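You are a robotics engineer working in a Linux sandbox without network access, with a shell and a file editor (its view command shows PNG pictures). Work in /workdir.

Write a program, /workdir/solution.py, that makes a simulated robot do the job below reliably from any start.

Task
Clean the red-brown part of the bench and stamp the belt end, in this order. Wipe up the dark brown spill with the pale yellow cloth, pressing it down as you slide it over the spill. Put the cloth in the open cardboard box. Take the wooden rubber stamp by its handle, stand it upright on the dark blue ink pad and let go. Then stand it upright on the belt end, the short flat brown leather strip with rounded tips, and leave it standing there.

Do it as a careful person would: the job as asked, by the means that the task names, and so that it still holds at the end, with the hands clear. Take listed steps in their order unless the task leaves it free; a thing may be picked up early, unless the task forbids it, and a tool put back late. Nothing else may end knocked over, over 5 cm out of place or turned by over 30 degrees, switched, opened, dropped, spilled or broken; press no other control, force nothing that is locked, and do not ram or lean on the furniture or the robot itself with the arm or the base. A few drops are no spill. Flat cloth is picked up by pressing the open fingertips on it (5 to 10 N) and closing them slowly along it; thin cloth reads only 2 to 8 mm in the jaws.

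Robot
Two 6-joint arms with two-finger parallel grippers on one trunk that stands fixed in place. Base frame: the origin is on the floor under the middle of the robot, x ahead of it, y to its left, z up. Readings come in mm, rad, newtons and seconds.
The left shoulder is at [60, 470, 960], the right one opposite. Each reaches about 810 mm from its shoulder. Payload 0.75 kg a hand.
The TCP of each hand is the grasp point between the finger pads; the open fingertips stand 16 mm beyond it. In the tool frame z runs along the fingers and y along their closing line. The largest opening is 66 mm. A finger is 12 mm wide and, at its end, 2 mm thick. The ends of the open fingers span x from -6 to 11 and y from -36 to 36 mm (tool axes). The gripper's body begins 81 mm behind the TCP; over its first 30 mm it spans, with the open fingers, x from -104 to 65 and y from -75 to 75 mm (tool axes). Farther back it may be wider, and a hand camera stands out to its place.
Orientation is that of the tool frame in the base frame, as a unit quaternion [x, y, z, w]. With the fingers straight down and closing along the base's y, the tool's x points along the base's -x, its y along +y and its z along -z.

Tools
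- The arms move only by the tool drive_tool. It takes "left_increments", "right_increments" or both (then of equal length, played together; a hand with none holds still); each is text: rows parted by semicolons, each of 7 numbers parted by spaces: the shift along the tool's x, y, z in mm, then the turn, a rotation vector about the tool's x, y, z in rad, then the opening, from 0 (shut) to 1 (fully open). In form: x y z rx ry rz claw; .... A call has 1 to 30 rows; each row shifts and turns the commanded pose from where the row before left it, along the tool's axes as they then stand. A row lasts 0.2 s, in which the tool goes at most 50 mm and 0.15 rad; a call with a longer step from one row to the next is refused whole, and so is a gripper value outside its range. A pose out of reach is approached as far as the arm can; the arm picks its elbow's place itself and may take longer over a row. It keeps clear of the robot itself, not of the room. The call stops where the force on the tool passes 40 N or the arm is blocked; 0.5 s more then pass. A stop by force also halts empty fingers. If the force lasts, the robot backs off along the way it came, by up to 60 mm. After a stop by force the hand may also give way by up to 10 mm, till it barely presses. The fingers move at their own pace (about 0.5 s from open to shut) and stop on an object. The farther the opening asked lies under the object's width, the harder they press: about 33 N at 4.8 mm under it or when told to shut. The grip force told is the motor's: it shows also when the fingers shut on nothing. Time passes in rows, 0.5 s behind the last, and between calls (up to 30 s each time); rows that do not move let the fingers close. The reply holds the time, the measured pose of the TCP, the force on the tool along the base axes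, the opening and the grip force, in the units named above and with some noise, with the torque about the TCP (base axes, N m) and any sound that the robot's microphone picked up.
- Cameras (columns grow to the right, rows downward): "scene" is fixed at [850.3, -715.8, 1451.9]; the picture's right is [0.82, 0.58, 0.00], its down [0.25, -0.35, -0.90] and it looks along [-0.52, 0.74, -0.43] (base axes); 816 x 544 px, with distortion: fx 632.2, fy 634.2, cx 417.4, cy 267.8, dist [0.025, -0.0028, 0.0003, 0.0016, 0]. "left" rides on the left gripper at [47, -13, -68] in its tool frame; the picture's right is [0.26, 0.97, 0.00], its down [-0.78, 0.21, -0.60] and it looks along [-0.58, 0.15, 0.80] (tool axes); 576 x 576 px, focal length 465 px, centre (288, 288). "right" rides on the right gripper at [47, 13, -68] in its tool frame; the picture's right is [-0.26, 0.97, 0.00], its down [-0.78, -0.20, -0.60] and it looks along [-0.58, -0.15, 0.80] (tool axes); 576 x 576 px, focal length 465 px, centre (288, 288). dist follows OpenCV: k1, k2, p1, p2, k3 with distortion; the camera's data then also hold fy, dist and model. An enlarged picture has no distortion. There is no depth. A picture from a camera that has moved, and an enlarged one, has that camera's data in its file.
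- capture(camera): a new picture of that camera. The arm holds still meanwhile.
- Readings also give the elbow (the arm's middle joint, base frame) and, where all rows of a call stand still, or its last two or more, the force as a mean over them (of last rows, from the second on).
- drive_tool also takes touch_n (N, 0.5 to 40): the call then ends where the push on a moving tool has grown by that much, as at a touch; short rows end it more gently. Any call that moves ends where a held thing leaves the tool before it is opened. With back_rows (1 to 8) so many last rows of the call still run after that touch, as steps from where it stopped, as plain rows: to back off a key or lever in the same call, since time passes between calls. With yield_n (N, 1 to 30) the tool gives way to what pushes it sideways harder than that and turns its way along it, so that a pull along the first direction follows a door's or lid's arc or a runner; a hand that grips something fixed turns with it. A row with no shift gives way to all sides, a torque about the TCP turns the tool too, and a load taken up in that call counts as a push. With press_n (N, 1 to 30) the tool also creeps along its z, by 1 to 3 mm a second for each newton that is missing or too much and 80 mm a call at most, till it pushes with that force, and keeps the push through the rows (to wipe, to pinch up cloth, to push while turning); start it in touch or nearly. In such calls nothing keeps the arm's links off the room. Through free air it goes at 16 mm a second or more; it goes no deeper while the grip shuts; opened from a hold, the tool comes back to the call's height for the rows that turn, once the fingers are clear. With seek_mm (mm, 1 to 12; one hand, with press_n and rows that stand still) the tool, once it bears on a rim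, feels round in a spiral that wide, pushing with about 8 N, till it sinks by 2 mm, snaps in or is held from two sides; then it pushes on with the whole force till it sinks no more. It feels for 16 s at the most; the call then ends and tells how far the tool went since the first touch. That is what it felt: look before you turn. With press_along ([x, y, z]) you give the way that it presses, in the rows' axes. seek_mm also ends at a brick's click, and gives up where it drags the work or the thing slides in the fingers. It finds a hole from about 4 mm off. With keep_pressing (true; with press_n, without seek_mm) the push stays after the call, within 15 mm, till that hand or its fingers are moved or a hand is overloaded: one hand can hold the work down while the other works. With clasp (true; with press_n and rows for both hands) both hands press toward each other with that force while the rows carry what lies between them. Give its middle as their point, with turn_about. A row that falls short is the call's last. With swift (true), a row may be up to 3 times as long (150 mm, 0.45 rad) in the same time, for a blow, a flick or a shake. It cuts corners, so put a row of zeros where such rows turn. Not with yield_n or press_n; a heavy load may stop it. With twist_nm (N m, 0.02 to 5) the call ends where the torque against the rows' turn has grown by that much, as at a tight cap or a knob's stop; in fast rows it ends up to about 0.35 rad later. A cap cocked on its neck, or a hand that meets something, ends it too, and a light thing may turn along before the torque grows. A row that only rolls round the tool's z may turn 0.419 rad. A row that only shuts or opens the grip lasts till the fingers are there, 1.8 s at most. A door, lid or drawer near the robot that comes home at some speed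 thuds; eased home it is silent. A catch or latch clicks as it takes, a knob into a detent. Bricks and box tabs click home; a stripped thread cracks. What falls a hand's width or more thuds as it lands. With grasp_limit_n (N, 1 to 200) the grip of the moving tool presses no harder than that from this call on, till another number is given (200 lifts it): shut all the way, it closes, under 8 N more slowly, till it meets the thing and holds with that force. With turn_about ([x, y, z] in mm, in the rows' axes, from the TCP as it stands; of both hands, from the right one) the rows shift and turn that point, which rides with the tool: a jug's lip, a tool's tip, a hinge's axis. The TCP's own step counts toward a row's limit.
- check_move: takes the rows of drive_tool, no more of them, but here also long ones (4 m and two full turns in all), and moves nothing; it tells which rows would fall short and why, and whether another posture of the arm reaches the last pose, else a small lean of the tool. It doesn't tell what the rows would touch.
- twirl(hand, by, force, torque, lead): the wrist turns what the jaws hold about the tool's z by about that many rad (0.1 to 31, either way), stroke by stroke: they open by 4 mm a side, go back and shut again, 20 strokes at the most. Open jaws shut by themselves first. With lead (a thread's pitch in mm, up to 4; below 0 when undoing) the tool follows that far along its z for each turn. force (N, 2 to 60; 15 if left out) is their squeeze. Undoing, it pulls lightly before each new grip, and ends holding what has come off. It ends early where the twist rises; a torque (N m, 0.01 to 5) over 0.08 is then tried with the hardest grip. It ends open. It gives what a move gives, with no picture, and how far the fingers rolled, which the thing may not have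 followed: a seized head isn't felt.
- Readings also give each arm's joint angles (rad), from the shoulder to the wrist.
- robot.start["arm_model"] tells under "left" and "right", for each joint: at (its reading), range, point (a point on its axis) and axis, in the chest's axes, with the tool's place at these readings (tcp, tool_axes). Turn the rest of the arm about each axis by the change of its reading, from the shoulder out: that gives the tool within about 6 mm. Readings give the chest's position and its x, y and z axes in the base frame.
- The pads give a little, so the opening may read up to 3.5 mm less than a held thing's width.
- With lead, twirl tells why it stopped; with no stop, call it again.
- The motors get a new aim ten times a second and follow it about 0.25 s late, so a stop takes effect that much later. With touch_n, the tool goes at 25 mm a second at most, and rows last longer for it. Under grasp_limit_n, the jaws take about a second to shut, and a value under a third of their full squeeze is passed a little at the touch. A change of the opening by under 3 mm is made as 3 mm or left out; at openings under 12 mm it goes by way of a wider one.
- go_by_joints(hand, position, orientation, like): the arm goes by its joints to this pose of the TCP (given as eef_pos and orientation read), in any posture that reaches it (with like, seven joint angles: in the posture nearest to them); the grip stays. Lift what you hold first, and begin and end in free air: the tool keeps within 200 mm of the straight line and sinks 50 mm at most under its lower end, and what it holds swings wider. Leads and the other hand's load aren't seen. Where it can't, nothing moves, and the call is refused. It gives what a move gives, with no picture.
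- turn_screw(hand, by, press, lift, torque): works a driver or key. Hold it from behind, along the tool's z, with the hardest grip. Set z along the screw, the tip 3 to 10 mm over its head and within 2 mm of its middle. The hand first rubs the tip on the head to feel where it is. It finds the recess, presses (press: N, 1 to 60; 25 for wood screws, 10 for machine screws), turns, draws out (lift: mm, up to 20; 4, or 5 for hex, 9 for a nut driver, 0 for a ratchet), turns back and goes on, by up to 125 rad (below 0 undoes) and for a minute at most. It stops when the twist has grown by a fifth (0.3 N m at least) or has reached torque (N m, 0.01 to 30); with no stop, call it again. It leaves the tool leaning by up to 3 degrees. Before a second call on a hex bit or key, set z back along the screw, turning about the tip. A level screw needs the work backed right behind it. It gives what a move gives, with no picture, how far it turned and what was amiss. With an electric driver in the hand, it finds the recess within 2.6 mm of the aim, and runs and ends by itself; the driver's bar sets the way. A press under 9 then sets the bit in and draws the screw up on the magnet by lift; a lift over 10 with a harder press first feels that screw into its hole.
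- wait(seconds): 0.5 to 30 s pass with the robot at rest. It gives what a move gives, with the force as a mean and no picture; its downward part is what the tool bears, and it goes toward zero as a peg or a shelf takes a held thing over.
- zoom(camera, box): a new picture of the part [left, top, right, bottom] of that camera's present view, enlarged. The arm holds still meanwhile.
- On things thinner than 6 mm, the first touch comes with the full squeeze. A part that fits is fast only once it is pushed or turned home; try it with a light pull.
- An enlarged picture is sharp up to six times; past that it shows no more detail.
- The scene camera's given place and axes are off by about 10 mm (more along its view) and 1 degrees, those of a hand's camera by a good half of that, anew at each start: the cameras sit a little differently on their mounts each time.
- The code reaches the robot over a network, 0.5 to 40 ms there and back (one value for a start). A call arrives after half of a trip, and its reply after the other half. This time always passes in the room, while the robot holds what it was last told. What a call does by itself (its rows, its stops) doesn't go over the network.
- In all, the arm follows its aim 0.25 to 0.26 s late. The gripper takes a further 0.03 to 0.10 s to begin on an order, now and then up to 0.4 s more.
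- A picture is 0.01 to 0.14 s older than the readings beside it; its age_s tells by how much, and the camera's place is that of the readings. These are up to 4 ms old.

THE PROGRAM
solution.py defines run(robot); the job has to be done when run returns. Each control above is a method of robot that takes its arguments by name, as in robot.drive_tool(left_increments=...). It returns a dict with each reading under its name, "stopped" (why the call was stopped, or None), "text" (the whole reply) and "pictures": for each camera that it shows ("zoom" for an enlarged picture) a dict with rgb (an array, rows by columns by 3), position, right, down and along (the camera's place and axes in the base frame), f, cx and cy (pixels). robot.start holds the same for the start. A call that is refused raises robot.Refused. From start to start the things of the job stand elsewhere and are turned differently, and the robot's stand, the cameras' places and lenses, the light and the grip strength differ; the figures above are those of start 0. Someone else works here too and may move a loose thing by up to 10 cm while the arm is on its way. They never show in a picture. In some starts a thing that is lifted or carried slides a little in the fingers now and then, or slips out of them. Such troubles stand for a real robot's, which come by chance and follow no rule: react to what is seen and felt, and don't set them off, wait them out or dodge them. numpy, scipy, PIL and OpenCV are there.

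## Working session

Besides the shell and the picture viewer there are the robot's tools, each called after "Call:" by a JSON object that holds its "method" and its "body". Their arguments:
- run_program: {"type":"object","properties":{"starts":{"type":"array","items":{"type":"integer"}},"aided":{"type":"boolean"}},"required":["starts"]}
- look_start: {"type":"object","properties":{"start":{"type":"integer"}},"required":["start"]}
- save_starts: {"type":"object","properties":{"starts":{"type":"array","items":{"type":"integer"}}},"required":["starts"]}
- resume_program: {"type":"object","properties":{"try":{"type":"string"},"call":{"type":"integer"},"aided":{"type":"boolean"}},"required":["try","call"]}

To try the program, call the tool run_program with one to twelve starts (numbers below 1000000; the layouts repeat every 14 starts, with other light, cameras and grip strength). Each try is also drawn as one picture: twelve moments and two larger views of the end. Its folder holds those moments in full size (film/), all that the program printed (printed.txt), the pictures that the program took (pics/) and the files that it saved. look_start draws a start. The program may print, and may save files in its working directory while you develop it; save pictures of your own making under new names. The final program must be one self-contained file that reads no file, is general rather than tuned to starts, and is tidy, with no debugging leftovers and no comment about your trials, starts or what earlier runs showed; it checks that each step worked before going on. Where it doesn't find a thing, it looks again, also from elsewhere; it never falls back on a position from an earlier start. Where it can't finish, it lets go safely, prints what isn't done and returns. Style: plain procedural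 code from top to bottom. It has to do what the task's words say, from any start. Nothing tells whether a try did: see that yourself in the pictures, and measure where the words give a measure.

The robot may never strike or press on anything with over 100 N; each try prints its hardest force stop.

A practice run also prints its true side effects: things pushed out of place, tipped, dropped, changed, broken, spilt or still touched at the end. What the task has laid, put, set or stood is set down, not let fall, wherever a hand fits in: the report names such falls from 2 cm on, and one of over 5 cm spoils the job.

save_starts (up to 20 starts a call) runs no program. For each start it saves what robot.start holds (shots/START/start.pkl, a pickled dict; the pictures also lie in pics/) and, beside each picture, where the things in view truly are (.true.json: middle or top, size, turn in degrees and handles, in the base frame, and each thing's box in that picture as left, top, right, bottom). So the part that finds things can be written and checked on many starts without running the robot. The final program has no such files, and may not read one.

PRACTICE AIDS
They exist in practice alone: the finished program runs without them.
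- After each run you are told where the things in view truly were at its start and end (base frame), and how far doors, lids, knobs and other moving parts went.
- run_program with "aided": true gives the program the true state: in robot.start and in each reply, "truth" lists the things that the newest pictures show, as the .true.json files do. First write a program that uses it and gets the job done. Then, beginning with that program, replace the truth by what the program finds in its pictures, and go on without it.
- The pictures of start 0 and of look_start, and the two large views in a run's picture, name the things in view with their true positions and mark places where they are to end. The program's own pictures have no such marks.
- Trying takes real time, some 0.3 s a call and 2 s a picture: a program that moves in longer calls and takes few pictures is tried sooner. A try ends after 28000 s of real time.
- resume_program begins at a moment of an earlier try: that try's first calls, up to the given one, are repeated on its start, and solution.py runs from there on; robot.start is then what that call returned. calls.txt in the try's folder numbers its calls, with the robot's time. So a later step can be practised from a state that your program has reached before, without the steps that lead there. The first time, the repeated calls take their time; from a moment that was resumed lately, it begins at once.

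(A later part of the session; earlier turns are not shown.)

```bash
cd /workdir; sed -n 1,520p solution.py
```

```text
"""Wipe up the spill, put the cloth in the box, ink the stamp and stand it on the belt end.

The left arm does the job. It first looks the bench over, and the wood grain and its own fingertips
in those pictures tell it the errors of its joints, of its camera's mount and of the bench's height.
All poses below are in the base frame with these errors taken out; lengths are in mm, angles in rad.
"""
from contextlib import suppress
from itertools import product
from types import SimpleNamespace

import cv2
import numpy as np
from scipy.ndimage import gaussian_filter1d, median_filter
from scipy.optimize import least_squares
from scipy.spatial.distance import cdist
from scipy.spatial.transform import Rotation

UP = np.array([0.0, 0.0, 1.0])
BENCH_GUESS = 885.0                         # the bench's height, till it has been measured


class GiveUp(Exception):
    """A step can't be finished."""


class Slipped(GiveUp):
    """What the hand held has left it."""


def turn(vector):
    return cv2.Rodrigues(np.asarray(vector, float))[0]


def turn_between(a, b):
    """The rotation vector, in base axes, that turns the axes a into the axes b."""
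    return Rotation.from_matrix(b @ a.T).as_rotvec()


def heading(angle):
    return np.array([np.cos(angle), np.sin(angle), 0.0])


def wrap(angle, period):
    return (angle + period / 2) % period - period / 2


# ---------------------------------------------------------------- the arm

JOINTS = [0, 1, 3, 4, 5, 6]                 # the six of the seven readings that move
OPENING = 66.0
TIP = 16.0                                  # from the TCP to the fingertips
HAND = 200.0                                # from the wrist to the TCP
EASY_STRETCH, FULL_STRETCH = 574.0, 592.0   # from the shoulder to the wrist
ELBOW_BENT = 0.3                            # the elbow joint stays above this
SAG = np.array([0.0, -0.020, -0.004, 0.0, -0.003, 0.0])           # a joint's aim less its angle
FRICTION = np.array([0.003, 0.017, 0.007, 0.004, 0.004, 0.003])   # how far a joint trails its aim
WIDTHS = {"cloth": (0.8, 16.0), "stamp": (11.0, 31.0)}            # what the jaws read on a thing


def make_rig(robot):
    """All that the program knows about the robot and the bench."""
    model, chest = robot.start["arm_model"]["left"], np.array(robot.start["chest position"])
    axes = np.array(model["axis"])[JOINTS]
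    points = np.array(model["point"])[JOINTS] + chest
    rig = SimpleNamespace(
        robot=robot, reading=robot.start, claw=1.0, trail=np.zeros(6), offsets=np.zeros(6),
        home=np.array(model["at"])[JOINTS], limits=np.array(model["range"])[JOINTS],
        axes=axes / np.linalg.norm(axes, axis=1, keepdims=True), points=points, shoulder=points[1],
        home_tcp=np.array(model["tcp"]) + chest,
        home_axes=Rotation.from_matrix(np.array(model["tool_axes"]).T).as_matrix(),
        bench=BENCH_GUESS, wood=None, inland=None, scene=robot.start["pictures"]["scene"], things={},
        load=None, held=None, came_from=None)
    place, axes = camera_of(robot.start["pictures"]["left"])
    tcp, tool = forward(rig, read_joints(rig))[:2]
    rig.mount = rig.given_mount = (tool.T @ (place - tcp), tool.T @ axes)
    return rig


def forward(rig, joints):
    """The TCP, the tool's axes and the Jacobian at these joint angles."""
    rotation, shift, axes, points = np.eye(3), np.zeros(3), [], []
    for axis, point, angle in zip(rig.axes, rig.points, joints - rig.home):
        axes.append(rotation @ axis)
        points.append(rotation @ point + shift)
        step = turn(axis * angle)
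        shift = shift + rotation @ (point - step @ point)
        rotation = rotation @ step
    tcp, axes = rotation @ rig.home_tcp + shift, np.array(axes)
    return tcp, rotation @ rig.home_axes, np.vstack([np.cross(axes, tcp - np.array(points)).T, axes.T])


def inverse(rig, tcp, tool, joints):
    """The joint angles near the given ones that reach the pose, or come nearest to it."""
    joints = np.array(joints, float)
    for _ in range(40):
        at, axes, jacobian = forward(rig, joints)
        step = np.linalg.lstsq(jacobian, np.r_[tcp - at, turn_between(axes, tool)], rcond=None)[0]
        joints += step * min(1.0, 0.3 / (np.abs(step).max() + 1e-12))
        joints[2] = max(joints[2], ELBOW_BENT)
        if np.abs(step).max() < 1e-5:
            break
    return joints


def read_joints(rig):
    """The motors' angles, from the pose reading, which has more digits than theirs."""
    reading = rig.reading
    tool = Rotation.from_quat(reading["left_orientation"]).as_matrix()
    return inverse(rig, np.array(reading["left_eef_pos"]), tool, np.array(reading["left_joint angles"])[JOINTS])


def hand_pose(rig):
    return forward(rig, read_joints(rig) + rig.offsets)[:2]


def bearing(rig, point):
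    return np.arctan2(point[1] - rig.shoulder[1], point[0] - rig.shoulder[0])


def tool_axes(rig, point, lean=0.0, roll=0.0):
    """Fingers down at the point, leaning away from the shoulder and rolled about themselves."""
    return turn(UP * bearing(rig, point)) @ turn([0, np.pi - lean, 0]) @ turn([0, 0, roll])


def stretch(rig, tcp, tool):
    return np.linalg.norm(tcp - HAND * tool[:, 2] - rig.shoulder)


def in_reach(rig, tcp, tool):
    return stretch(rig, tcp, tool) <= EASY_STRETCH


def suits_joints(rig, tcp, tool):
    """Whether the arm reaches the pose with its wrist bent and no joint at its limit."""
    joints = inverse(rig, tcp, tool, rig.home)
    play = np.minimum(joints - rig.limits[:, 0], rig.limits[:, 1] - joints)
    return in_reach(rig, tcp, tool) and joints[4] > 0.3 and play.min() > 0.15


def jaws_hold(rig, name):
    return WIDTHS[name][0] < rig.reading["left_width"] < WIDTHS[name][1]


def take_reading(rig, reading):
    """Keeps the reading, and notes where the load is if it has left the hand."""
    rig.reading = reading
    if rig.load and not jaws_hold(rig, rig.load):
        name, rig.load = rig.load, None
        rig.things[name].place = np.r_[hand_pose(rig)[0][:2], rig.bench]
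        raise Slipped(f"the {name} has slipped out of the hand")


def drive(rig, rows, **options):
    """Plays rows of shift, turn and opening; returns why they were stopped, or None."""
    for first in range(0, len(rows), 30):
        text = "; ".join(" ".join(f"{value:.5f}" for value in row) for row in rows[first:first + 30])
        reading = rig.robot.drive_tool(left_increments=text, **options)
        rig.claw = rows[first:first + 30][-1][6]
        if reading["stopped"]:
            rig.trail = -SAG
        take_reading(rig, reading)
        if reading["stopped"]:
            return reading["stopped"]
    return None


def work_claw(rig, openings, **options):
    return drive(rig, [[0] * 6 + [opening] for opening in openings], **options)


def pressing(rig, force):
    """The options of a call that presses straight down."""
    tool = Rotation.from_quat(rig.reading["left_orientation"]).as_matrix()
    return {"press_n": force, "press_along": (tool.T @ -UP).tolist()}


def follow(rig, poses, step=30.0, **options):
    """Moves straight from pose to pose, aiming each joint ahead by as much as it trails."""
    start = joints = read_joints(rig)
    trail = rig.trail.copy()
    aims = [forward(rig, joints + SAG + trail)[:2]]
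    at, axes = hand_pose(rig)
    for tcp, tool in poses:
        rotation = turn_between(axes, tool)
        count = int(np.ceil(max(np.linalg.norm(tcp - at) / step, np.linalg.norm(rotation) / 0.1, 1e-3)))
        for part in np.arange(1, count + 1) / count:
            ahead = inverse(rig, at + part * (tcp - at), turn(part * rotation) @ axes,
                            joints + rig.offsets) - rig.offsets
            friction = FRICTION * [1, np.linalg.norm((at + part * (tcp - at) - rig.shoulder)[:2]) / 440, 1, 1, 1, 1]
            trail = np.clip(trail + 12 * (ahead - joints), -friction, friction)
            joints = ahead
            aims.append(forward(rig, joints + SAG + trail)[:2])
        at, axes = tcp, tool
    rows = []
    for (a, a_axes), (b, b_axes) in zip(aims, aims[1:]):
        shift, rotation = a_axes.T @ (b - a), a_axes.T @ turn_between(a_axes, b_axes)
        count = int(max(np.linalg.norm(shift) / 48, np.linalg.norm(rotation) / 0.14)) + 1
        for k in range(count):
            rows.append([*turn(-rotation * k / count) @ shift / count, *rotation / count, rig.claw])
    stopped = drive(rig, rows, **options)
    if not stopped:
        reached = read_joints(rig)
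        short = np.where(np.abs(reached - start) < 0.002, joints - reached, 0.0)
        rig.trail = np.clip(trail + short, -friction, friction)
    return stopped


def go(rig, tcp, tool, step=30.0):
    """Moves through free air. The joints' friction alone can stop a call, above all with the arm stretched."""
    for stops in range(8):
        if not follow(rig, [(tcp, tool)], step):
            return
        if stops and stretch(rig, *hand_pose(rig)) < EASY_STRETCH - 15:
            break
        step = min(step, 8.0)
    raise GiveUp("the arm is held up on its way")


def move(rig, tcp, tool, within, step):
    """Goes to the pose and corrects till the hand is that near it, as far as the joints' friction allows."""
    for _ in range(6):
        go(rig, tcp, tool, step)
        at, axes = hand_pose(rig)
        if np.linalg.norm(tcp - at) <= within and np.linalg.norm(turn_between(axes, tool)) < 0.012 * within:
            return
        step = min(step, 8.0)


# ---------------------------------------------------------------- pictures and calibration

MAP_CORNER, MAP_SIZE = np.array([180.0, -280.0]), np.array([760.0, 860.0])   # what the arm can reach
TIP_CORNERS = np.array([[8.0, -33.2, TIP], [-1.7, -33.2, TIP], [8.0, 33.2, TIP], [-1.7, 33.2, TIP]])


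def camera_of(picture):
    axes = np.array([picture["right"], picture["down"], picture["along"]], float).T
    return np.array(picture["position"], float), Rotation.from_matrix(axes).as_matrix()


def make_view(picture, place, axes):
    lens = np.array([[picture["f"], 0, picture["cx"] - 0.5], [0, picture["f"], picture["cy"] - 0.5], [0, 0, 1]])
    rgb = np.ascontiguousarray(picture["rgb"][:, :, :3])
    return SimpleNamespace(rgb=rgb, lens=lens, place=place, axes=axes, clear=np.ones(rgb.shape[:2], np.uint8))


def project(view, points):
    pixels = (points - view.place) @ view.axes @ view.lens.T
    return pixels[..., :2] / np.maximum(pixels[..., 2:], 1e-6)


def cast(view, pixels, z):
    """Where the rays through the pixels meet the level plane at z."""
    rays = np.c_[pixels, np.ones(len(pixels))] @ np.linalg.inv(view.lens).T @ view.axes.T
    return view.place + rays * ((z - view.place[2]) / rays[:, 2:])


def from_above(view, image, z, scale, corner=MAP_CORNER, size=MAP_SIZE):
    """The image laid on the level plane at z, at scale mm a pixel; columns run along x, rows along y."""
    x, y, height = view.place
    to_pixels = view.lens @ view.axes.T @ [[scale, 0, corner[0] - x], [0, scale, corner[1] - y], [0, 0, z - height]]
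    columns, rows = (size / scale).astype(int)
    laid = cv2.warpPerspective(image, to_pixels, (columns, rows), flags=cv2.INTER_LINEAR | cv2.WARP_INVERSE_MAP)
    depth = np.add.outer(to_pixels[2, 1] * np.arange(rows), to_pixels[2, 0] * np.arange(columns)) + to_pixels[2, 2]
    laid[depth <= 0] = 0
    return laid


def disc(diameter):
    return cv2.getStructuringElement(cv2.MORPH_ELLIPSE, (int(diameter) | 1, int(diameter) | 1))


def find_grain(rig, view):
    """Marks the features of the red-brown wood in the view; going band by band saves much memory."""
    scale, band = 0.8, 270
    rgb = from_above(view, view.rgb, rig.bench, scale).astype(np.float32) + 1
    wood = ((rgb[..., 0] > 60) & (rgb[..., 1] < 0.72 * rgb[..., 0])).astype(np.uint8)
    wood = cv2.erode(cv2.morphologyEx(wood, cv2.MORPH_CLOSE, disc(7)), disc(11))
    grey = np.log(rgb[..., 0] + rgb[..., 1])
    grey = 128 + 600 * (cv2.GaussianBlur(grey, (0, 0), 0.8) - cv2.GaussianBlur(grey, (0, 0), 8))
    sift = cv2.SIFT_create(contrastThreshold=0.03, edgeThreshold=12)
    spots, marks = [], []
    for top in range(0, len(grey), band):
        keys, found = sift.detectAndCompute(np.uint8(grey[top:top + band].clip(0, 255)), wood[top:top + band])
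        spots += [(key.pt[0], key.pt[1] + top) for key in keys]
        marks += list(found) if keys else []
    view.spots, view.marks = np.reshape(spots, (-1, 2)) * scale + MAP_CORNER, np.array(marks)
    view.pixels = project(view, np.c_[view.spots, np.full(len(spots), rig.bench)])


def match_grain(a, b):
    """The pixels of both views that show the same spots of the bench, or None."""
    if min(len(a.spots), len(b.spots)) < 20:
        return None
    near = np.vstack([np.uint8(cdist(part, b.spots) < 90) for part in np.array_split(a.spots, 20)])
    found = cv2.BFMatcher().knnMatch(a.marks, b.marks, k=2, mask=near)
    pairs = np.array([(m[0].queryIdx, m[0].trainIdx) for m in found
                      if len(m) == 2 and m[0].distance < 0.8 * m[1].distance])
    if len(pairs) < 20:
        return None
    _, agree = cv2.findHomography(a.spots[pairs[:, 0]], b.spots[pairs[:, 1]], cv2.RANSAC, 1.0)
    if agree is None or agree.sum() < 20:
        return None
    pairs = pairs[agree[:, 0] > 0]
    pairs = pairs[::len(pairs) // 80 + 1]
    return a.pixels[pairs[:, 0]], b.pixels[pairs[:, 1]]


def find_fingertips(views):
    """The four corners of the open fingers' tips; the fingers are dark in every view."""
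    bright = cv2.GaussianBlur(np.max([view.rgb[..., 0] for view in views], axis=0), (0, 0), 0.7)
    level = (np.percentile(bright, 8) + np.percentile(bright, 60)) / 2
    dark = cv2.morphologyEx((bright < level).astype(np.uint8), cv2.MORPH_OPEN, disc(3))
    _, labels = cv2.connectedComponents(dark)
    corners = []
    for column, ways in ((2, [(1, -0.8), (1, 0.27)]), (-3, [(-0.45, -1), (-1, -0.15)])):
        along_edge = labels[:, column][labels[:, column] > 0]
        if not len(along_edge):
            return None
        finger = (labels == np.bincount(along_edge).argmax()).astype(np.uint8)
        outline = max(cv2.findContours(finger, cv2.RETR_EXTERNAL, cv2.CHAIN_APPROX_NONE)[0], key=len)[:, 0]
        for way in np.array(ways):
            out = outline @ way / np.linalg.norm(way)
            corners.append(outline[out > out.max() - 0.7].mean(axis=0))
            outline = outline[np.linalg.norm(outline - corners[-1], axis=1) < 90]
    return np.array(corners)


def calibrate(rig, views):
    """Fits the joints' offsets, the camera's mount and the bench's height to the views; returns whether they fit."""
    for view in views:
        find_grain(rig, view)
    matches = [(a, b, match_grain(a, b)) for i, a in enumerate(views) for b in views[:i]]
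    matches = [(a, b, *pixels) for a, b, pixels in matches if pixels]
    corners = find_fingertips(views)
    if len(matches) < 8 or corners is None:
        return False
    mount_place, mount_axes = rig.given_mount
    spread = np.r_[np.radians([0.01, 0.4, 0.5, 2, 2, 3]), 8, 8, 8, np.radians([0.5, 0.5, 0.5]), 30]

    def misfit(errors, tolerance):
        change = errors * spread
        rig.offsets, rig.bench = change[:6], BENCH_GUESS + change[12]
        rig.mount = (mount_place + change[6:9], turn(change[9:12]) @ mount_axes)
        for view in views:
            view.place, view.axes = hand_camera(rig, view.joints)
        in_tool = SimpleNamespace(lens=views[0].lens, place=rig.mount[0], axes=rig.mount[1])
        grain = np.vstack([project(b, cast(a, in_a, rig.bench)) - in_b for a, b, in_a, in_b in matches])
        grain /= (1 + (grain / tolerance) ** 2) ** 0.4
        return np.r_[errors, (project(in_tool, TIP_CORNERS) - corners).ravel() / 0.7, grain.ravel() / 1.5]

    errors = np.zeros(13)
    for tolerance in (100.0, 1.0):
        errors = least_squares(misfit, errors, args=(tolerance,), max_nfev=12).x
    left_over = np.abs(misfit(errors, 1.0))
    if np.median(left_over[21:]) > 0.5 or left_over[13:21].max() > 10:
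        rig.offsets, rig.bench, rig.mount = np.zeros(6), BENCH_GUESS, rig.given_mount
        return False
    rig.wood = np.median([a.rgb[row, column] for a, _, in_a, _ in matches for column, row in in_a.astype(int)], axis=0)
    return True


def hand_camera(rig, joints):
    tcp, tool = forward(rig, joints + rig.offsets)[:2]
    return tcp + tool @ rig.mount[0], tool @ rig.mount[1]


def hand_view(rig, picture):
    place, axes = camera_of(picture)
    tool = axes @ rig.given_mount[1].T
    joints = inverse(rig, place - tool @ rig.given_mount[0], tool, read_joints(rig))
    view = make_view(picture, *hand_camera(rig, joints))
    view.joints = joints
    return view


# ---------------------------------------------------------------- finding the things

def plate(length, width, z, rounding=1.0):
    """Points round a level rectangle with rounded corners."""
    angles = np.radians(np.add.outer([0, 90, 180, 270], np.linspace(0, 90, 5)))
    centres = np.array([[1, 1], [-1, 1], [-1, -1], [1, -1]]) * [length / 2 - rounding, width / 2 - rounding]
    points = (centres[:, None] + rounding * np.dstack([np.cos(angles), np.sin(angles)])).reshape(-1, 2)
    return np.c_[points, np.full(len(points), z)]


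def block(*limits):
    """Points all through a block with these limits in x, y and z."""
    steps = [np.linspace(low, high, int(np.ceil((high - low) / 10)) + 1) for low, high in limits]
    return np.stack(np.meshgrid(*steps), axis=-1).reshape(-1, 3)


def turned_piece(*profile):
    return np.vstack([plate(2 * radius, 2 * radius, z, radius) for z, radius in profile])


WOOD, WOOD_HUE = np.array([1.0, 0.575, 0.37]), 18.0
FARTHEST = 850.0                            # from the shoulder to a thing
GRID = 2                                    # the size of a cell of the map
SEARCH = 40                                 # pixels to both sides of an outline in which it is looked for

# Each thing's size, the face by which it is searched for and that face's colour, the convex parts that it is
# fitted by and the colour that ends at their outline, and the least score of a true fit.
SHAPES = {
    "box": SimpleNamespace(
        size=(200, 140, 70), face=plate(198, 138, 70), colour="tan",
        parts=[plate(198, 138, 70)], rim="tan", score=0.52),
    "pad": SimpleNamespace(
        size=(90, 60, 14), face=plate(78.5, 48.5, 13), colour="blue",
        parts=[np.vstack([plate(88.5, 58.5, 2), plate(88.5, 58.5, 9.5), plate(85, 55, 13)])], rim="cool", score=0.55),
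    "belt": SimpleNamespace(
        size=(160, 38, 4), face=plate(160, 38, 4, 13.5), colour="smooth",
        parts=[plate(160, 38, 4, 13.5)], rim="smooth", score=0.38),
    "stamp": SimpleNamespace(
        size=(62, 30, 78), face=plate(62, 30, 19), colour="tan",
        parts=[np.vstack([plate(62, 30, 4, 2), plate(62, 30, 19, 2)]), turned_piece((19, 8), (34, 6.5)),
               turned_piece((34, 6.5), (50, 8)), turned_piece((50, 8), (62, 14), (72, 13), (78, 4))],
        rim="tan", score=0.5),
}
STAMP_SIDE = SimpleNamespace(size=(62, 15, 30), face=plate(62, 15, 30), colour="tan")   # uppermost when it has fallen
TOPS = {"pad": 13.0, "belt": 4.0}           # how high the stamp stands on them

# What has no fixed shape: its colour, the colour of its core, its least width in cells and the core's least area.
PATCHES = {"cloth": ("pale", "yellow", 9, 1700), "spill": ("trace", "spill", 5, 80)}


def ramp(value, low, high):
    return np.clip((value - low) / (high - low), 0, 1).astype(np.float32)


def against_wood(layer, wooden):
    """The layer less what it is on the wood round about."""
    coarse = np.where(wooden, layer, np.median(layer[wooden]) if wooden.any() else 0)[8::16, 8::16]
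    return layer - cv2.resize(median_filter(coarse, 13), layer.shape[::-1])


def describe(view, wood):
    """Adds maps of edges and colours to the view, after balancing its colours by that of the wood."""
    rgb = np.minimum(cv2.GaussianBlur(view.rgb * np.float32(WOOD * wood[0] / wood), (0, 0), 1.0), 255)
    red, green, blue = rgb.transpose(2, 0, 1)
    chroma = rgb.max(axis=2) - rgb.min(axis=2)
    hue = np.degrees(np.arctan2(1.732 * (green - blue), 2 * red - green - blue)) - WOOD_HUE
    wooden = (np.abs(hue) < 5) & (chroma > 45)
    wood_red = np.median(red[wooden]) if wooden.sum() > 2000 else wood[0]
    greenness = np.log((green + 5) / (red + 5) / WOOD[1])
    tinge = [against_wood(np.log((channel + 5) / (red + 5)), wooden) for channel in (green, blue)]
    channels = np.dstack([np.log(rgb + 20), np.clip(hue, -15, 30) * ramp(chroma, 10, 40) / 25])
    slope = (cv2.Sobel(channels, -1, 1, 0) + 1j * cv2.Sobel(channels, -1, 0, 1)) / 8
    view.edges = np.complex64((slope ** 2).sum(axis=2) / ((np.abs(slope) ** 2).sum(axis=2) + 0.03 ** 2))
    grain = np.hypot(*(cv2.GaussianBlur(part, (0, 0), 3) for part in (view.edges.real, view.edges.imag)))
    view.colours = {
        "wood": ramp(np.abs(hue), 8, 5) * ramp(chroma, 15, 30),
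        "smooth": ramp(grain, 0.18, 0.07) * ramp(np.abs(hue), 9, 5) * ramp(chroma, 20, 35),
        "tan": ramp(hue, 3, 8) * np.maximum(ramp(hue, 32, 24), ramp(red, 238, 250)) * ramp(chroma, 15, 30),
        "blue": ramp(blue / (red + 5), 1.0, 1.3) * ramp(blue, 20, 35),
        "yellow": ramp(hue, 14, 19) * ramp(hue, 65, 55) * ramp(greenness, 0.32, 0.4) * ramp(red / wood_red, 0.3, 0.5),
        "spill": ramp(greenness, -0.25, -0.42) * ramp(np.abs(hue), 14, 10),
        "trace": ramp(tinge[0], -0.08, -0.15) * ramp(tinge[1], -0.22, -0.38) * ramp(np.abs(hue), 14, 10),
        "cool": ramp(blue / (red + 5), 0.55, 0.75),
        "reddish": ramp(np.abs(hue), 20, 14) * ramp(chroma, 10, 20)}
    view.colours["pale"] = np.maximum(view.colours["yellow"], view.colours["tan"])   # the cloth, stained or not
    black = (red < 0.42 * wood_red) & (chroma < 0.2 * wood_red) & (view.colours["blue"] < 0.3)
    _, labels = cv2.connectedComponents(cv2.morphologyEx(black.astype(np.uint8), cv2.MORPH_OPEN, disc(21)))
    fingers = np.isin(labels, labels[:, [0, -1]]) & (labels > 0)
    view.clear = 1 - cv2.dilate(fingers.astype(np.float32), disc(9))
    return view


def merged(views, layers, z):
    """The mean of the views' layers on the level plane at z; it is 0 where no view shows the plane."""
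    stacks = (np.float32(np.dstack([*maps, view.clear]) * view.clear[..., None]) for view, maps in zip(views, layers))
    total = sum(from_above(view, stack, z, 1.0) for view, stack in zip(views, stacks))
    total = cv2.blur(total, (3, 3))[::GRID, ::GRID]
    return total[..., :-1] / np.maximum(total[..., -1:], 1)


def level_edges(view):
    """The view's edges with their directions as they run on a level plane."""
    rows, columns = np.indices(view.edges.shape)
    across = np.exp(0.5j * np.angle(view.edges))
    lines = np.dstack([across.real, across.imag, -across.real * columns - across.imag * rows])
    normals = lines @ view.lens @ view.axes.T
    return np.abs(view.edges) * np.exp(2j * np.arctan2(normals[..., 1], normals[..., 0]))


def round_hull(pixels, points, step):
    """Evenly spaced points round the convex hull of the pixels, and the outward directions there."""
    order = cv2.convexHull(pixels.astype(np.float32), returnPoints=False)[:, 0]
    order = np.r_[order, order[0]]
    sides = np.diff(pixels[order], axis=0) @ [1, 1j]
    ends = np.r_[0, np.cumsum(np.linalg.norm(np.diff(points[order], axis=0), axis=1))]
    stops = np.arange(step / 2, ends[-1], step)
    between = np.array([np.interp(stops, ends, coordinate) for coordinate in points[order].T]).T
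    return between, (-1j * sides / np.abs(sides))[np.searchsorted(ends, stops) - 1], pixels[order].astype(np.float32)


def balanced(outward):
    """Weights by which the short sides of an outline count as much as the long ones."""
    weights = 1 / (np.outer(outward, outward.conj()).real ** 8).sum(axis=1)
    return weights / weights.sum()


def likely_poses(rig, views, shape, z):
    """The poses on the bench at which the shape's face best matches the views' edges and colour."""
    layers = ((edges.real, edges.imag, view.colours[shape.colour]) for view in views for edges in [level_edges(view)])
    maps = cv2.GaussianBlur(merged(views, layers, z + shape.face[0, 2]), (0, 0), 0.7)
    half = int(np.hypot(*shape.size[:2]) / 4) + 3
    points, outward, hull = round_hull(shape.face[:, :2] / 2, shape.face[:, :2] / 2, 0.5)
    weights = balanced(outward)
    best, best_yaw = np.full(maps.shape[:2], -9.0), np.zeros(maps.shape[:2])
    for yaw in np.arange(0, np.pi, 2.5 / half):
        rotation, edges = turn(UP * yaw)[:2, :2], weights * (outward * np.exp(1j * yaw)) ** 2
        kernels = np.zeros((3, 2 * half + 1, 2 * half + 1), np.float32)
        for kernel, part in zip(kernels, (edges.real, edges.imag)):
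            np.add.at(kernel, tuple(np.round(points @ rotation.T + half).astype(int).T[::-1]), part)
        cv2.fillConvexPoly(kernels[2], np.round(hull @ rotation.T + half).astype(np.int32), 1 / cv2.contourArea(hull))
        *outline, colour = [cv2.filter2D(maps[..., k], -1, kernel, borderType=cv2.BORDER_CONSTANT)
                            for k, kernel in enumerate(kernels)]
        match = (sum(outline) + 0.3 * colour) * ramp(colour, 0, 0.4)
        best_yaw[match > best], best = yaw, np.maximum(match, best)
    best[rig.inland < -45] = -9.0
```

```bash
cd /workdir; sed -n 520,930p solution.py
```

```text
    best[rig.inland < -45] = -9.0
    poses = []
    for _ in range(5):
        row, column = np.unravel_index(best.argmax(), best.shape)
        poses.append(standing([*MAP_CORNER + [GRID * column, GRID * row], z], best_yaw[row, column]))
        cv2.circle(best, (int(column), int(row)), 6, -9.0, -1)
    return poses


def sample(layer, pixels):
    """The layer's values at pixels that are given as complex numbers."""
    return cv2.remap(layer, np.float32(pixels.real), np.float32(pixels.imag), cv2.INTER_LINEAR)


def evidence(view, shape, place, axes):
    """The points of the shape's outline that the view shows, their outward directions and weights, and how
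    much the picture looks like that outline at each pixel's step along these directions."""
    parts = [place + part @ axes.T for part in shape.parts]
    if ((np.vstack(parts) - view.place) @ view.axes[:, 2]).min() < 20:
        return None
    hulls = [round_hull(project(view, part), part, sum(shape.size[:2]) / 50) for part in parts]
    points, outward = (np.concatenate(column) for column in list(zip(*hulls))[:2])
    pixels = project(view, points)
    outer = np.array([all(cv2.pointPolygonTest(hull, pixel, True) < 0.5 for _, _, hull in hulls)
                      for pixel in pixels.tolist()])
    points, outward = points[outer], outward[outer]
    lines = (pixels[outer] @ [1, 1j])[:, None] + outward[:, None] * np.arange(-SEARCH - 3, SEARCH + 4)
    edges = sample(view.edges.real, lines) + 1j * sample(view.edges.imag, lines)
    colour, clear = sample(view.colours[shape.rim], lines), sample(view.clear, lines)[:, 3:-3]
    match = clear * (0.7 * (edges / outward[:, None] ** 2).real[:, 3:-3] + 0.3 * (colour[:, :-6] - colour[:, 6:]))
    shown = clear[:, SEARCH] > 0.9
    return (points[shown], outward[shown], balanced(outward)[shown], match[shown]) if shown.sum() > 5 else None


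def share(views, colour, points, if_hidden=0.0):
    """How much of that colour the views show at the points."""
    seen = [(sample(view.colours[colour], pixels), sample(view.clear, pixels))
            for view in views for pixels in [(project(view, points) @ [1, 1j])[:, None]]]
    count = sum(clear.sum() for _, clear in seen)
    return sum((value * clear).sum() for value, clear in seen) / count if count > 6 else if_hidden


def fit(views, shape, place, axes, spread):
    """Shifts and turns the shape, by about the spread, till its outline lies best on the views."""
    chance = np.random.default_rng(0)
    for scale in (1, 0.6, 0.35, 0.2, 0.1, 0.05):
        changes = chance.normal(size=(600, 6)) * spread * scale
        changes[0] = 0
        scores, seen = np.zeros(len(changes)), [0.0]
        middle = place + axes[:, 2] * shape.size[2] / 2
        for view, found in [(view, evidence(view, shape, place, axes)) for view in views]:
            if found:
                points, outward, weights, match = found
                moves = [*np.eye(3), *(np.cross(axis, points - middle) for axis in np.eye(3))]
                slopes = [(project(view, points + 0.01 * move) - project(view, points)) @ [1, 1j] for move in moves]
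                shifts = changes @ (slopes / outward).real / 0.01
                match = gaussian_filter1d(match, 0.3 + min(0.25 * shifts.std(), 8), axis=1)
                steps = np.clip(np.round(shifts).astype(int) + SEARCH, 0, 2 * SEARCH)
                scores += match[np.arange(len(points)), steps] @ weights
                seen.append(weights.sum())
        change = changes[np.argsort(-scores, kind="stable")[:6]].mean(axis=0) if sum(seen) else np.zeros(6)
        place, axes = middle + change[:3] + turn(change[3:]) @ (place - middle), turn(change[3:]) @ axes
    x, y, z = shape.face.max(axis=0) * [0.8, 0.5, 1]
    inside = block((-x, x), (-y, y), (z, z))
    colour = share(views, shape.colour, place + inside @ axes.T, if_hidden=0.7)
    score = scores.max() / max(sum(seen), 0.2)
    return SimpleNamespace(place=place, axes=axes, score=score, seen=max(seen), colour=colour)


def map_worktop(rig, views):
    """Notes for each place on the map how far inside the red-brown part of the bench it lies."""
    wood = np.uint8(colour_map(views, "wood", rig.bench) > 0.45)
    hull = cv2.convexHull(cv2.findNonZero(cv2.morphologyEx(wood, cv2.MORPH_OPEN, disc(15))))
    top = cv2.fillConvexPoly(np.zeros(wood.shape, np.uint8), hull, 1)
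    rig.inland = GRID * (cv2.distanceTransform(top, cv2.DIST_L2, 3) - cv2.distanceTransform(1 - top, cv2.DIST_L2, 3))


def colour_map(views, colour, z):
    return merged(views, [[view.colours[colour]] for view in views], z)[..., 0]


def patches(mask, narrowest):
    """The mask's patches, numbered from 1, without what is narrower than so many cells."""
    mask = cv2.morphologyEx(np.uint8(mask), cv2.MORPH_CLOSE, disc(3))
    return cv2.connectedComponents(cv2.morphologyEx(mask, cv2.MORPH_OPEN, disc(narrowest)))[1]


def places_of(rig, mask):
    cells = np.argwhere(mask)[:, ::-1]
    return np.c_[MAP_CORNER + GRID * cells, np.full(len(cells), rig.bench)]


def standing(place, yaw):
    return np.array(place, float), turn(UP * yaw)


def upright(axes):
    return axes[2, 2] > 0.7


def without(views, rig, names):
    """The views with those things' pictures marked as hidden."""
    views = [SimpleNamespace(**{**vars(view), "clear": view.clear.copy()}) for view in views]
    for name in set(names) & set(rig.things):
        thing, shape = rig.things[name], SHAPES[name]
        for part in shape.parts if name == "stamp" else [np.vstack([shape.face, shape.face * [1, 1, 0]])]:
            points = thing.place + part @ thing.axes.T
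            for view in views:
                if ((points - view.place) @ view.axes[:, 2]).min() > 20:
                    hull = cv2.convexHull(np.int32(project(view, points)))
                    cv2.polylines(cv2.fillConvexPoly(view.clear, hull, 0), [hull], True, 0, 5)
    return views


def find_patch(rig, views, name):
    """The cloth or the spill, in reach and with wood round it: its middle and the places that it covers, or None."""
    colour, core, narrowest, least_area = PATCHES[name]
    views = without(views, rig, ["box", "stamp"])
    labels = patches((colour_map(views, colour, rig.bench) > 0.5) & (rig.inland > 4), narrowest)
    areas = np.bincount(labels.ravel(), (colour_map(views, core, rig.bench) * (labels > 0)).ravel()) * GRID ** 2
    for label in np.argsort(-areas)[:np.sum(areas > least_area)]:
        patch = np.uint8(labels == label)
        places, ring = places_of(rig, patch), places_of(rig, cv2.dilate(patch, disc(15)) > cv2.dilate(patch, disc(5)))
        if np.linalg.norm(places.mean(axis=0) - rig.shoulder) < FARTHEST and share(views, "wood", ring) > 0.4:
            return SimpleNamespace(place=places.mean(axis=0), places=places)
    return None


def find_draped_cloth(rig, views):
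    """The cloth, if it hangs over the box's rim: the places there that it covers, and their middle; or None."""
    if "box" not in rig.things:
        return None
    box, face = rig.things["box"], SHAPES["box"].face
    rim = box.place + round_hull(face[:, :2], face, 4)[0] @ box.axes.T
    yellow = cv2.erode(colour_map(views, "yellow", rim[0, 2]), disc(5))
    places = rim[sample(yellow, (rim[:, :2] - MAP_CORNER) @ [[1], [1j]] / GRID)[:, 0] > 0.03]
    return SimpleNamespace(place=places.mean(axis=0), places=places) if len(places) > 5 else None


def support(rig, place):
    """The height of what a thing at this place would stand on."""
    tops = [top for name, top in TOPS.items() if name in rig.things and np.all(
        np.abs((place - rig.things[name].place) @ rig.things[name].axes)[:2] < np.array(SHAPES[name].size[:2]) / 2)]
    return rig.bench + max(tops, default=0.0)


def refit(rig, views, name, place, axes, least_colour=0.4):
    """The thing as the views show it near that pose, or None."""
    shape = SHAPES[name]
    spread, least_score = np.array([2.5, 2.5, 0, 0, 0, 4 / shape.size[0]]), shape.score
    if name != "stamp":
        views = without(views, rig, ["stamp"])
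    elif upright(axes):
        place = np.r_[place[:2], support(rig, place)]
    else:
        spread, least_score = np.array([3, 3, 1.5, 0.08, 0.08, 0.1]), 0.57
    found = fit(views, shape, place, axes, spread)
    return found if found.score > least_score and found.seen > 0.55 and found.colour > least_colour else None


def best_of(candidates):
    return max(filter(None, candidates), key=lambda thing: thing.score * np.sqrt(thing.seen), default=None)


def fallen_poses(rig, views):
    """The likely poses of the stamp, if it lies on its side."""
    poses = likely_poses(rig, without(views, rig, ["box"]), STAMP_SIDE, rig.bench)
    poses = [(place, axes @ turn(UP * flip) @ turn([-np.pi / 2, 0, 0])) for place, axes in poses for flip in (0, np.pi)]
    return [(place + 15 * UP - 11.5 * axes[:, 2], axes) for place, axes in poses]


def search(rig, views, name):
    """The thing, wherever on the bench the views show it, or None."""
    if name == "cloth":
        return find_draped_cloth(rig, views) or find_patch(rig, views, name)
    if name == "spill":
        return find_patch(rig, views, name)
    levels = [0.0, TOPS["pad"]] if name == "stamp" and "pad" in rig.things else [0.0]
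    poses = [pose for level in levels for pose in likely_poses(rig, views, SHAPES[name], rig.bench + level)]
    found = best_of(refit(rig, views, name, *pose, least_colour=0.6) for pose in poses)
    if name == "stamp" and not found:
        return best_of(refit(rig, views, name, *pose) for pose in fallen_poses(rig, views))
    return found


# ---------------------------------------------------------------- keeping clear

CLEAR = 115.0                               # how high over the bench the hand travels
CLOTH_CLEAR = 190.0                         # the same with the cloth hanging from it
LEAST_GAP = 6.0                             # between the hand and a thing that it isn't to touch


def finger(width, side):
    z = np.linspace(-65, TIP, 10)
    slices = zip(z, np.interp(z, [-40, TIP], [25, 5.5]), np.interp(z, [-65, TIP], [28, 2.5]))
    return np.vstack([block((3 - wide, 3 + wide), (width / 2, width / 2 + thick), (z, z))
                      for z, wide, thick in slices]) * [1, side, 1]


FINGERTIP = np.array([3.0, 0.0, TIP])
BODY = np.vstack([block((-20, 20), (-75, 75), (-90, -65)), block((35, 62), (-26, 0), (-90, -58)),
                  block((-104, 65), (-25, 25), (-116, -81)), block((-45, 45), (-45, 45), (-200, -116))[::3]])


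def hand_points(width):
    return np.vstack([finger(width, 1), finger(width, -1), BODY])


def gap_to(rig, names, points):
    """How near the points come to these things; the box is hollow."""
    gap = np.inf
    for name in set(names) & set(rig.things):
        local = (points - rig.things[name].place) @ rig.things[name].axes
        for length, width, height in [(62, 30, 20), (28, 28, 78)] if name == "stamp" else [SHAPES[name].size]:
            out = np.abs(local[:, :2]) - [length / 2, width / 2]
            aside = np.hypot(*np.maximum(out, 0).T) + (np.maximum(-out.max(axis=1), 0) if name == "box" else 0)
            gap = min(gap, np.hypot(aside, np.maximum(local[:, 2] - height, 0)).min(initial=np.inf))
    return gap


def posture(rig, tips, width, rolls=(0,), margin=22.0):
    """The plainest axes of the tool in which the fingertips reach all the points with the hand clear of
    the things: their cost, the gap that is left, and the axes."""
    hand, best = hand_points(width), (np.inf, -np.inf, None)
    for lean, swing, roll in product(range(0, 66, 3), (0, -15, 15, -30, 30, -45, 45, -60, 60), rolls):
        cost = 0.3 * lean + 0.12 * abs(swing) + 0.08 * abs(roll)
        if cost >= best[0]:
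            continue
        tool = turn(UP * np.radians(swing)) @ tool_axes(rig, np.mean(tips, axis=0), *np.radians([lean, roll]))
        tcps = np.array(tips) - tool @ FINGERTIP
        reach = max(stretch(rig, tcp, tool) for tcp in tcps)
        if reach <= FULL_STRETCH:
            points = hand @ tool.T
            low = points[points[:, 2] + tcps[:, 2].min() < rig.bench + CLEAR]
            gap = min(gap_to(rig, ["stamp", "box", "pad"], (tcps[:, None] + low).reshape(-1, 3)),
                      tcps[:, 2].min() + (BODY @ tool[2]).min() - rig.bench)
            cost += 2 * max(margin - gap, 0) + 0.5 * max(reach - EASY_STRETCH, 0)
            if gap >= LEAST_GAP and cost < best[0]:
                best = (cost, gap, tool)
    return best


def lifted(rig, tcp, tool, height):
    """The pose over this one in which all of the hand is that high over the bench; it leans as the reach asks."""
    tip, hand, outward = tcp + tool @ FINGERTIP, hand_points(OPENING), heading(bearing(rig, tcp))
    for lean, back in [(lean, 0) for lean in range(0, 31, 2)] + [(30, back) for back in range(10, 300, 10)]:
        axes = turn(np.cross(outward, UP) * np.radians(lean)) @ tool
        at = tip - axes @ FINGERTIP - back * outward
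        at[2] = max(at[2], rig.bench + height - (hand @ axes[2]).min())
        if in_reach(rig, at, axes):
            return at, axes
    raise GiveUp("a place is out of reach")


def rise(rig, height=CLEAR, step=20.0):
    tcp, tool = hand_pose(rig)
    if tcp[2] + (hand_points(OPENING) @ tool[2]).min() < rig.bench + height - 8:
        go(rig, *lifted(rig, tcp, tool, height), step)


def travel(rig, tcp, tool, height=CLEAR):
    """Goes up and across, till the hand is over the pose."""
    rise(rig, height)
    go(rig, *lifted(rig, tcp, tool, height))


# ---------------------------------------------------------------- looking

# Bearing from the shoulder, distance from it, height over the bench, lean and roll; angles in degrees.
TOUR = np.array([(-28, 290, 295, 0, 0), (-52, 300, 275, 0, -10), (-47, 430, 245, 0, 10), (-45, 520, 225, 25, 0),
                 (-35, 440, 215, 0, 50), (-18, 430, 235, -5, 0), (-30, 400, 205, 0, -35)])
TOUR_SHIFTS = [(0, 0, 0, 0, 0), (12, 20, 0, 10, -15), (-10, -10, -10, 4, 20)]
OPEN_PIXEL = (290, 200)                     # free in the picture when the hand is open
BESIDE_CLOTH = [(70, 180), (85, 90), (505, 215)]   # mostly free when it holds the cloth


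def snap(rig):
    take_reading(rig, rig.robot.wait(seconds=0.5))
    return hand_view(rig, rig.robot.capture(camera="left")["pictures"]["left"])


def look(rig):
    return describe(snap(rig), rig.wood)


def tour_pose(rig, stop):
    tcp = rig.shoulder * [1, 1, 0] + stop[1] * heading(np.radians(stop[0])) + UP * (rig.bench + stop[2])
    return tcp, tool_axes(rig, tcp, *np.radians(stop[3:]))


def survey(rig, names):
    """Looks the bench over, and again from other places while one of these things is missing."""
    earlier = [] if rig.wood is not None else [hand_view(rig, rig.robot.start["pictures"]["left"])]
    missing = list(names)
    for shift in TOUR_SHIFTS:
        views = []
        for stop in TOUR + shift:
            travel(rig, *tour_pose(rig, stop))
            views.append(snap(rig))
        if rig.wood is None:
            earlier += views
            if not calibrate(rig, earlier):
                continue
            views = [describe(view, rig.wood) for view in earlier]
            map_worktop(rig, views)
        else:
            views = [describe(view, rig.wood) for view in views]
        for name in list(missing):
            rig.things.pop(name, None)
            found = search(rig, views, name)
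            if found:
                rig.things[name] = found
                missing.remove(name)
        if not missing:
            return
    raise GiveUp(f"not found: {', '.join(missing)}")


def look_at(rig, point, distance, pixel=OPEN_PIXEL, roll=0.0, height=CLEAR):
    """A view that has the point at that pixel, from about that far."""
    picture = rig.robot.start["pictures"]["left"]
    ray = rig.mount[1] @ [pixel[0] - picture["cx"], pixel[1] - picture["cy"], picture["f"]]
    hand = hand_points(OPENING)
    for lean in np.radians(np.arange(0, 60, 2)):
        tool = tool_axes(rig, point, lean, roll)
        along = tool @ ray / np.linalg.norm(ray)
        tcp = point - tool @ rig.mount[0] - distance * along
        tcp += along / along[2] * max(0, rig.bench + height - tcp[2] - (hand @ tool[2]).min())
        if in_reach(rig, tcp, tool):
            break
    travel(rig, tcp, tool, height)
    return look(rig)


def recognise(rig, view, name):
    """The thing in this view, where it was last seen or elsewhere, or None."""
    last = rig.things[name]
    if name in PATCHES:
        return search(rig, [view], name)
    same = refit(rig, [view], name, last.place, last.axes)
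    return same if same and same.score > 0.85 * last.score else best_of([same, search(rig, [view], name)])


def locate(rig, name):
    """Looks at the thing from near by, till it is seen where it was seen before."""
    for attempt in range(5):
        last = rig.things[name]
        distance = {"box": 340, "belt": 290, "cloth": 280}.get(name, 250)
        found = recognise(rig, look_at(rig, last.place, distance, roll=(0, 0.4, -0.4)[attempt % 3]), name)
        if not found:
            survey(rig, [name])
            continue
        rig.things[name] = found
        if np.linalg.norm(found.place - last.place) < 12:
            return found
    raise GiveUp(f"the {name} can't be made out")


def scene_picture(rig):
    take_reading(rig, rig.robot.wait(seconds=1.0))
    return rig.robot.capture(camera="scene")["pictures"]["scene"]


def strong_edges(picture):
    """The slope of the brightness, as a complex number: about 1 in size at an edge, and about 0 in mere grain."""
    grey = np.log(cv2.GaussianBlur(np.float32(picture["rgb"][:, :, :3]).sum(axis=2), (0, 0), 1.3) + 60)
    slope = (cv2.Sobel(grey, -1, 1, 0) + 1j * cv2.Sobel(grey, -1, 0, 1)) / 8
    return slope * np.abs(slope) / (np.abs(slope) ** 2 + 0.03 ** 2)


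def box_edges_kept(rig):
    """What share of the box's edges the fixed camera still shows where it showed them the last time."""
    box, face = rig.things["box"], SHAPES["box"].face
    earlier, rig.scene = rig.scene, scene_picture(rig)
    view = make_view(earlier, *camera_of(earlier))
    hull = cv2.convexHull(np.int32(project(view, box.place + np.vstack([face, face * [1, 1, 0]]) @ box.axes.T)))
    inside = cv2.fillConvexPoly(np.zeros_like(view.clear), hull, 1) > 0
    old, new = strong_edges(earlier)[inside], strong_edges(rig.scene)[inside]
    return np.vdot(old, new).real / (np.vdot(old, old).real + 1)


# ---------------------------------------------------------------- the cloth

PINCH_FORCE, WIPE_FORCE = 7.0, 8.0
CLOSING = [*np.linspace(0.95, 0, 15), 0, 0, 0]
LANE = 16.0                                 # between two strokes of the cloth


def let_go(rig, opening=1.0):
    rig.load = None
    work_claw(rig, np.linspace(rig.reading["left_width"] / OPENING + 0.08, opening, 5).clip(0, 1))


def free_hand(rig):
    """Lifts the empty hand clear of the things and opens it."""
    rise(rig)
    if rig.claw < 1:
        let_go(rig)


def cheapest(options):
    """Of options that are a cost, the gap that is left and a plan, the cheapest plan."""
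    _, gap, plan = min(options, key=lambda option: option[0], default=(0, 0, None))
    if gap < LEAST_GAP:
        raise GiveUp("there is no room for the hand, or the place is out of reach")
    return plan


def plan_pinch(rig, cloth, spare):
    """Where the fingertips are to pinch the cloth, and the tool's axes there; from so far up, the hand is clear."""
    aims = [cloth.place + far * heading(bearing(rig, cloth.place) + quarter * np.pi / 2)
```

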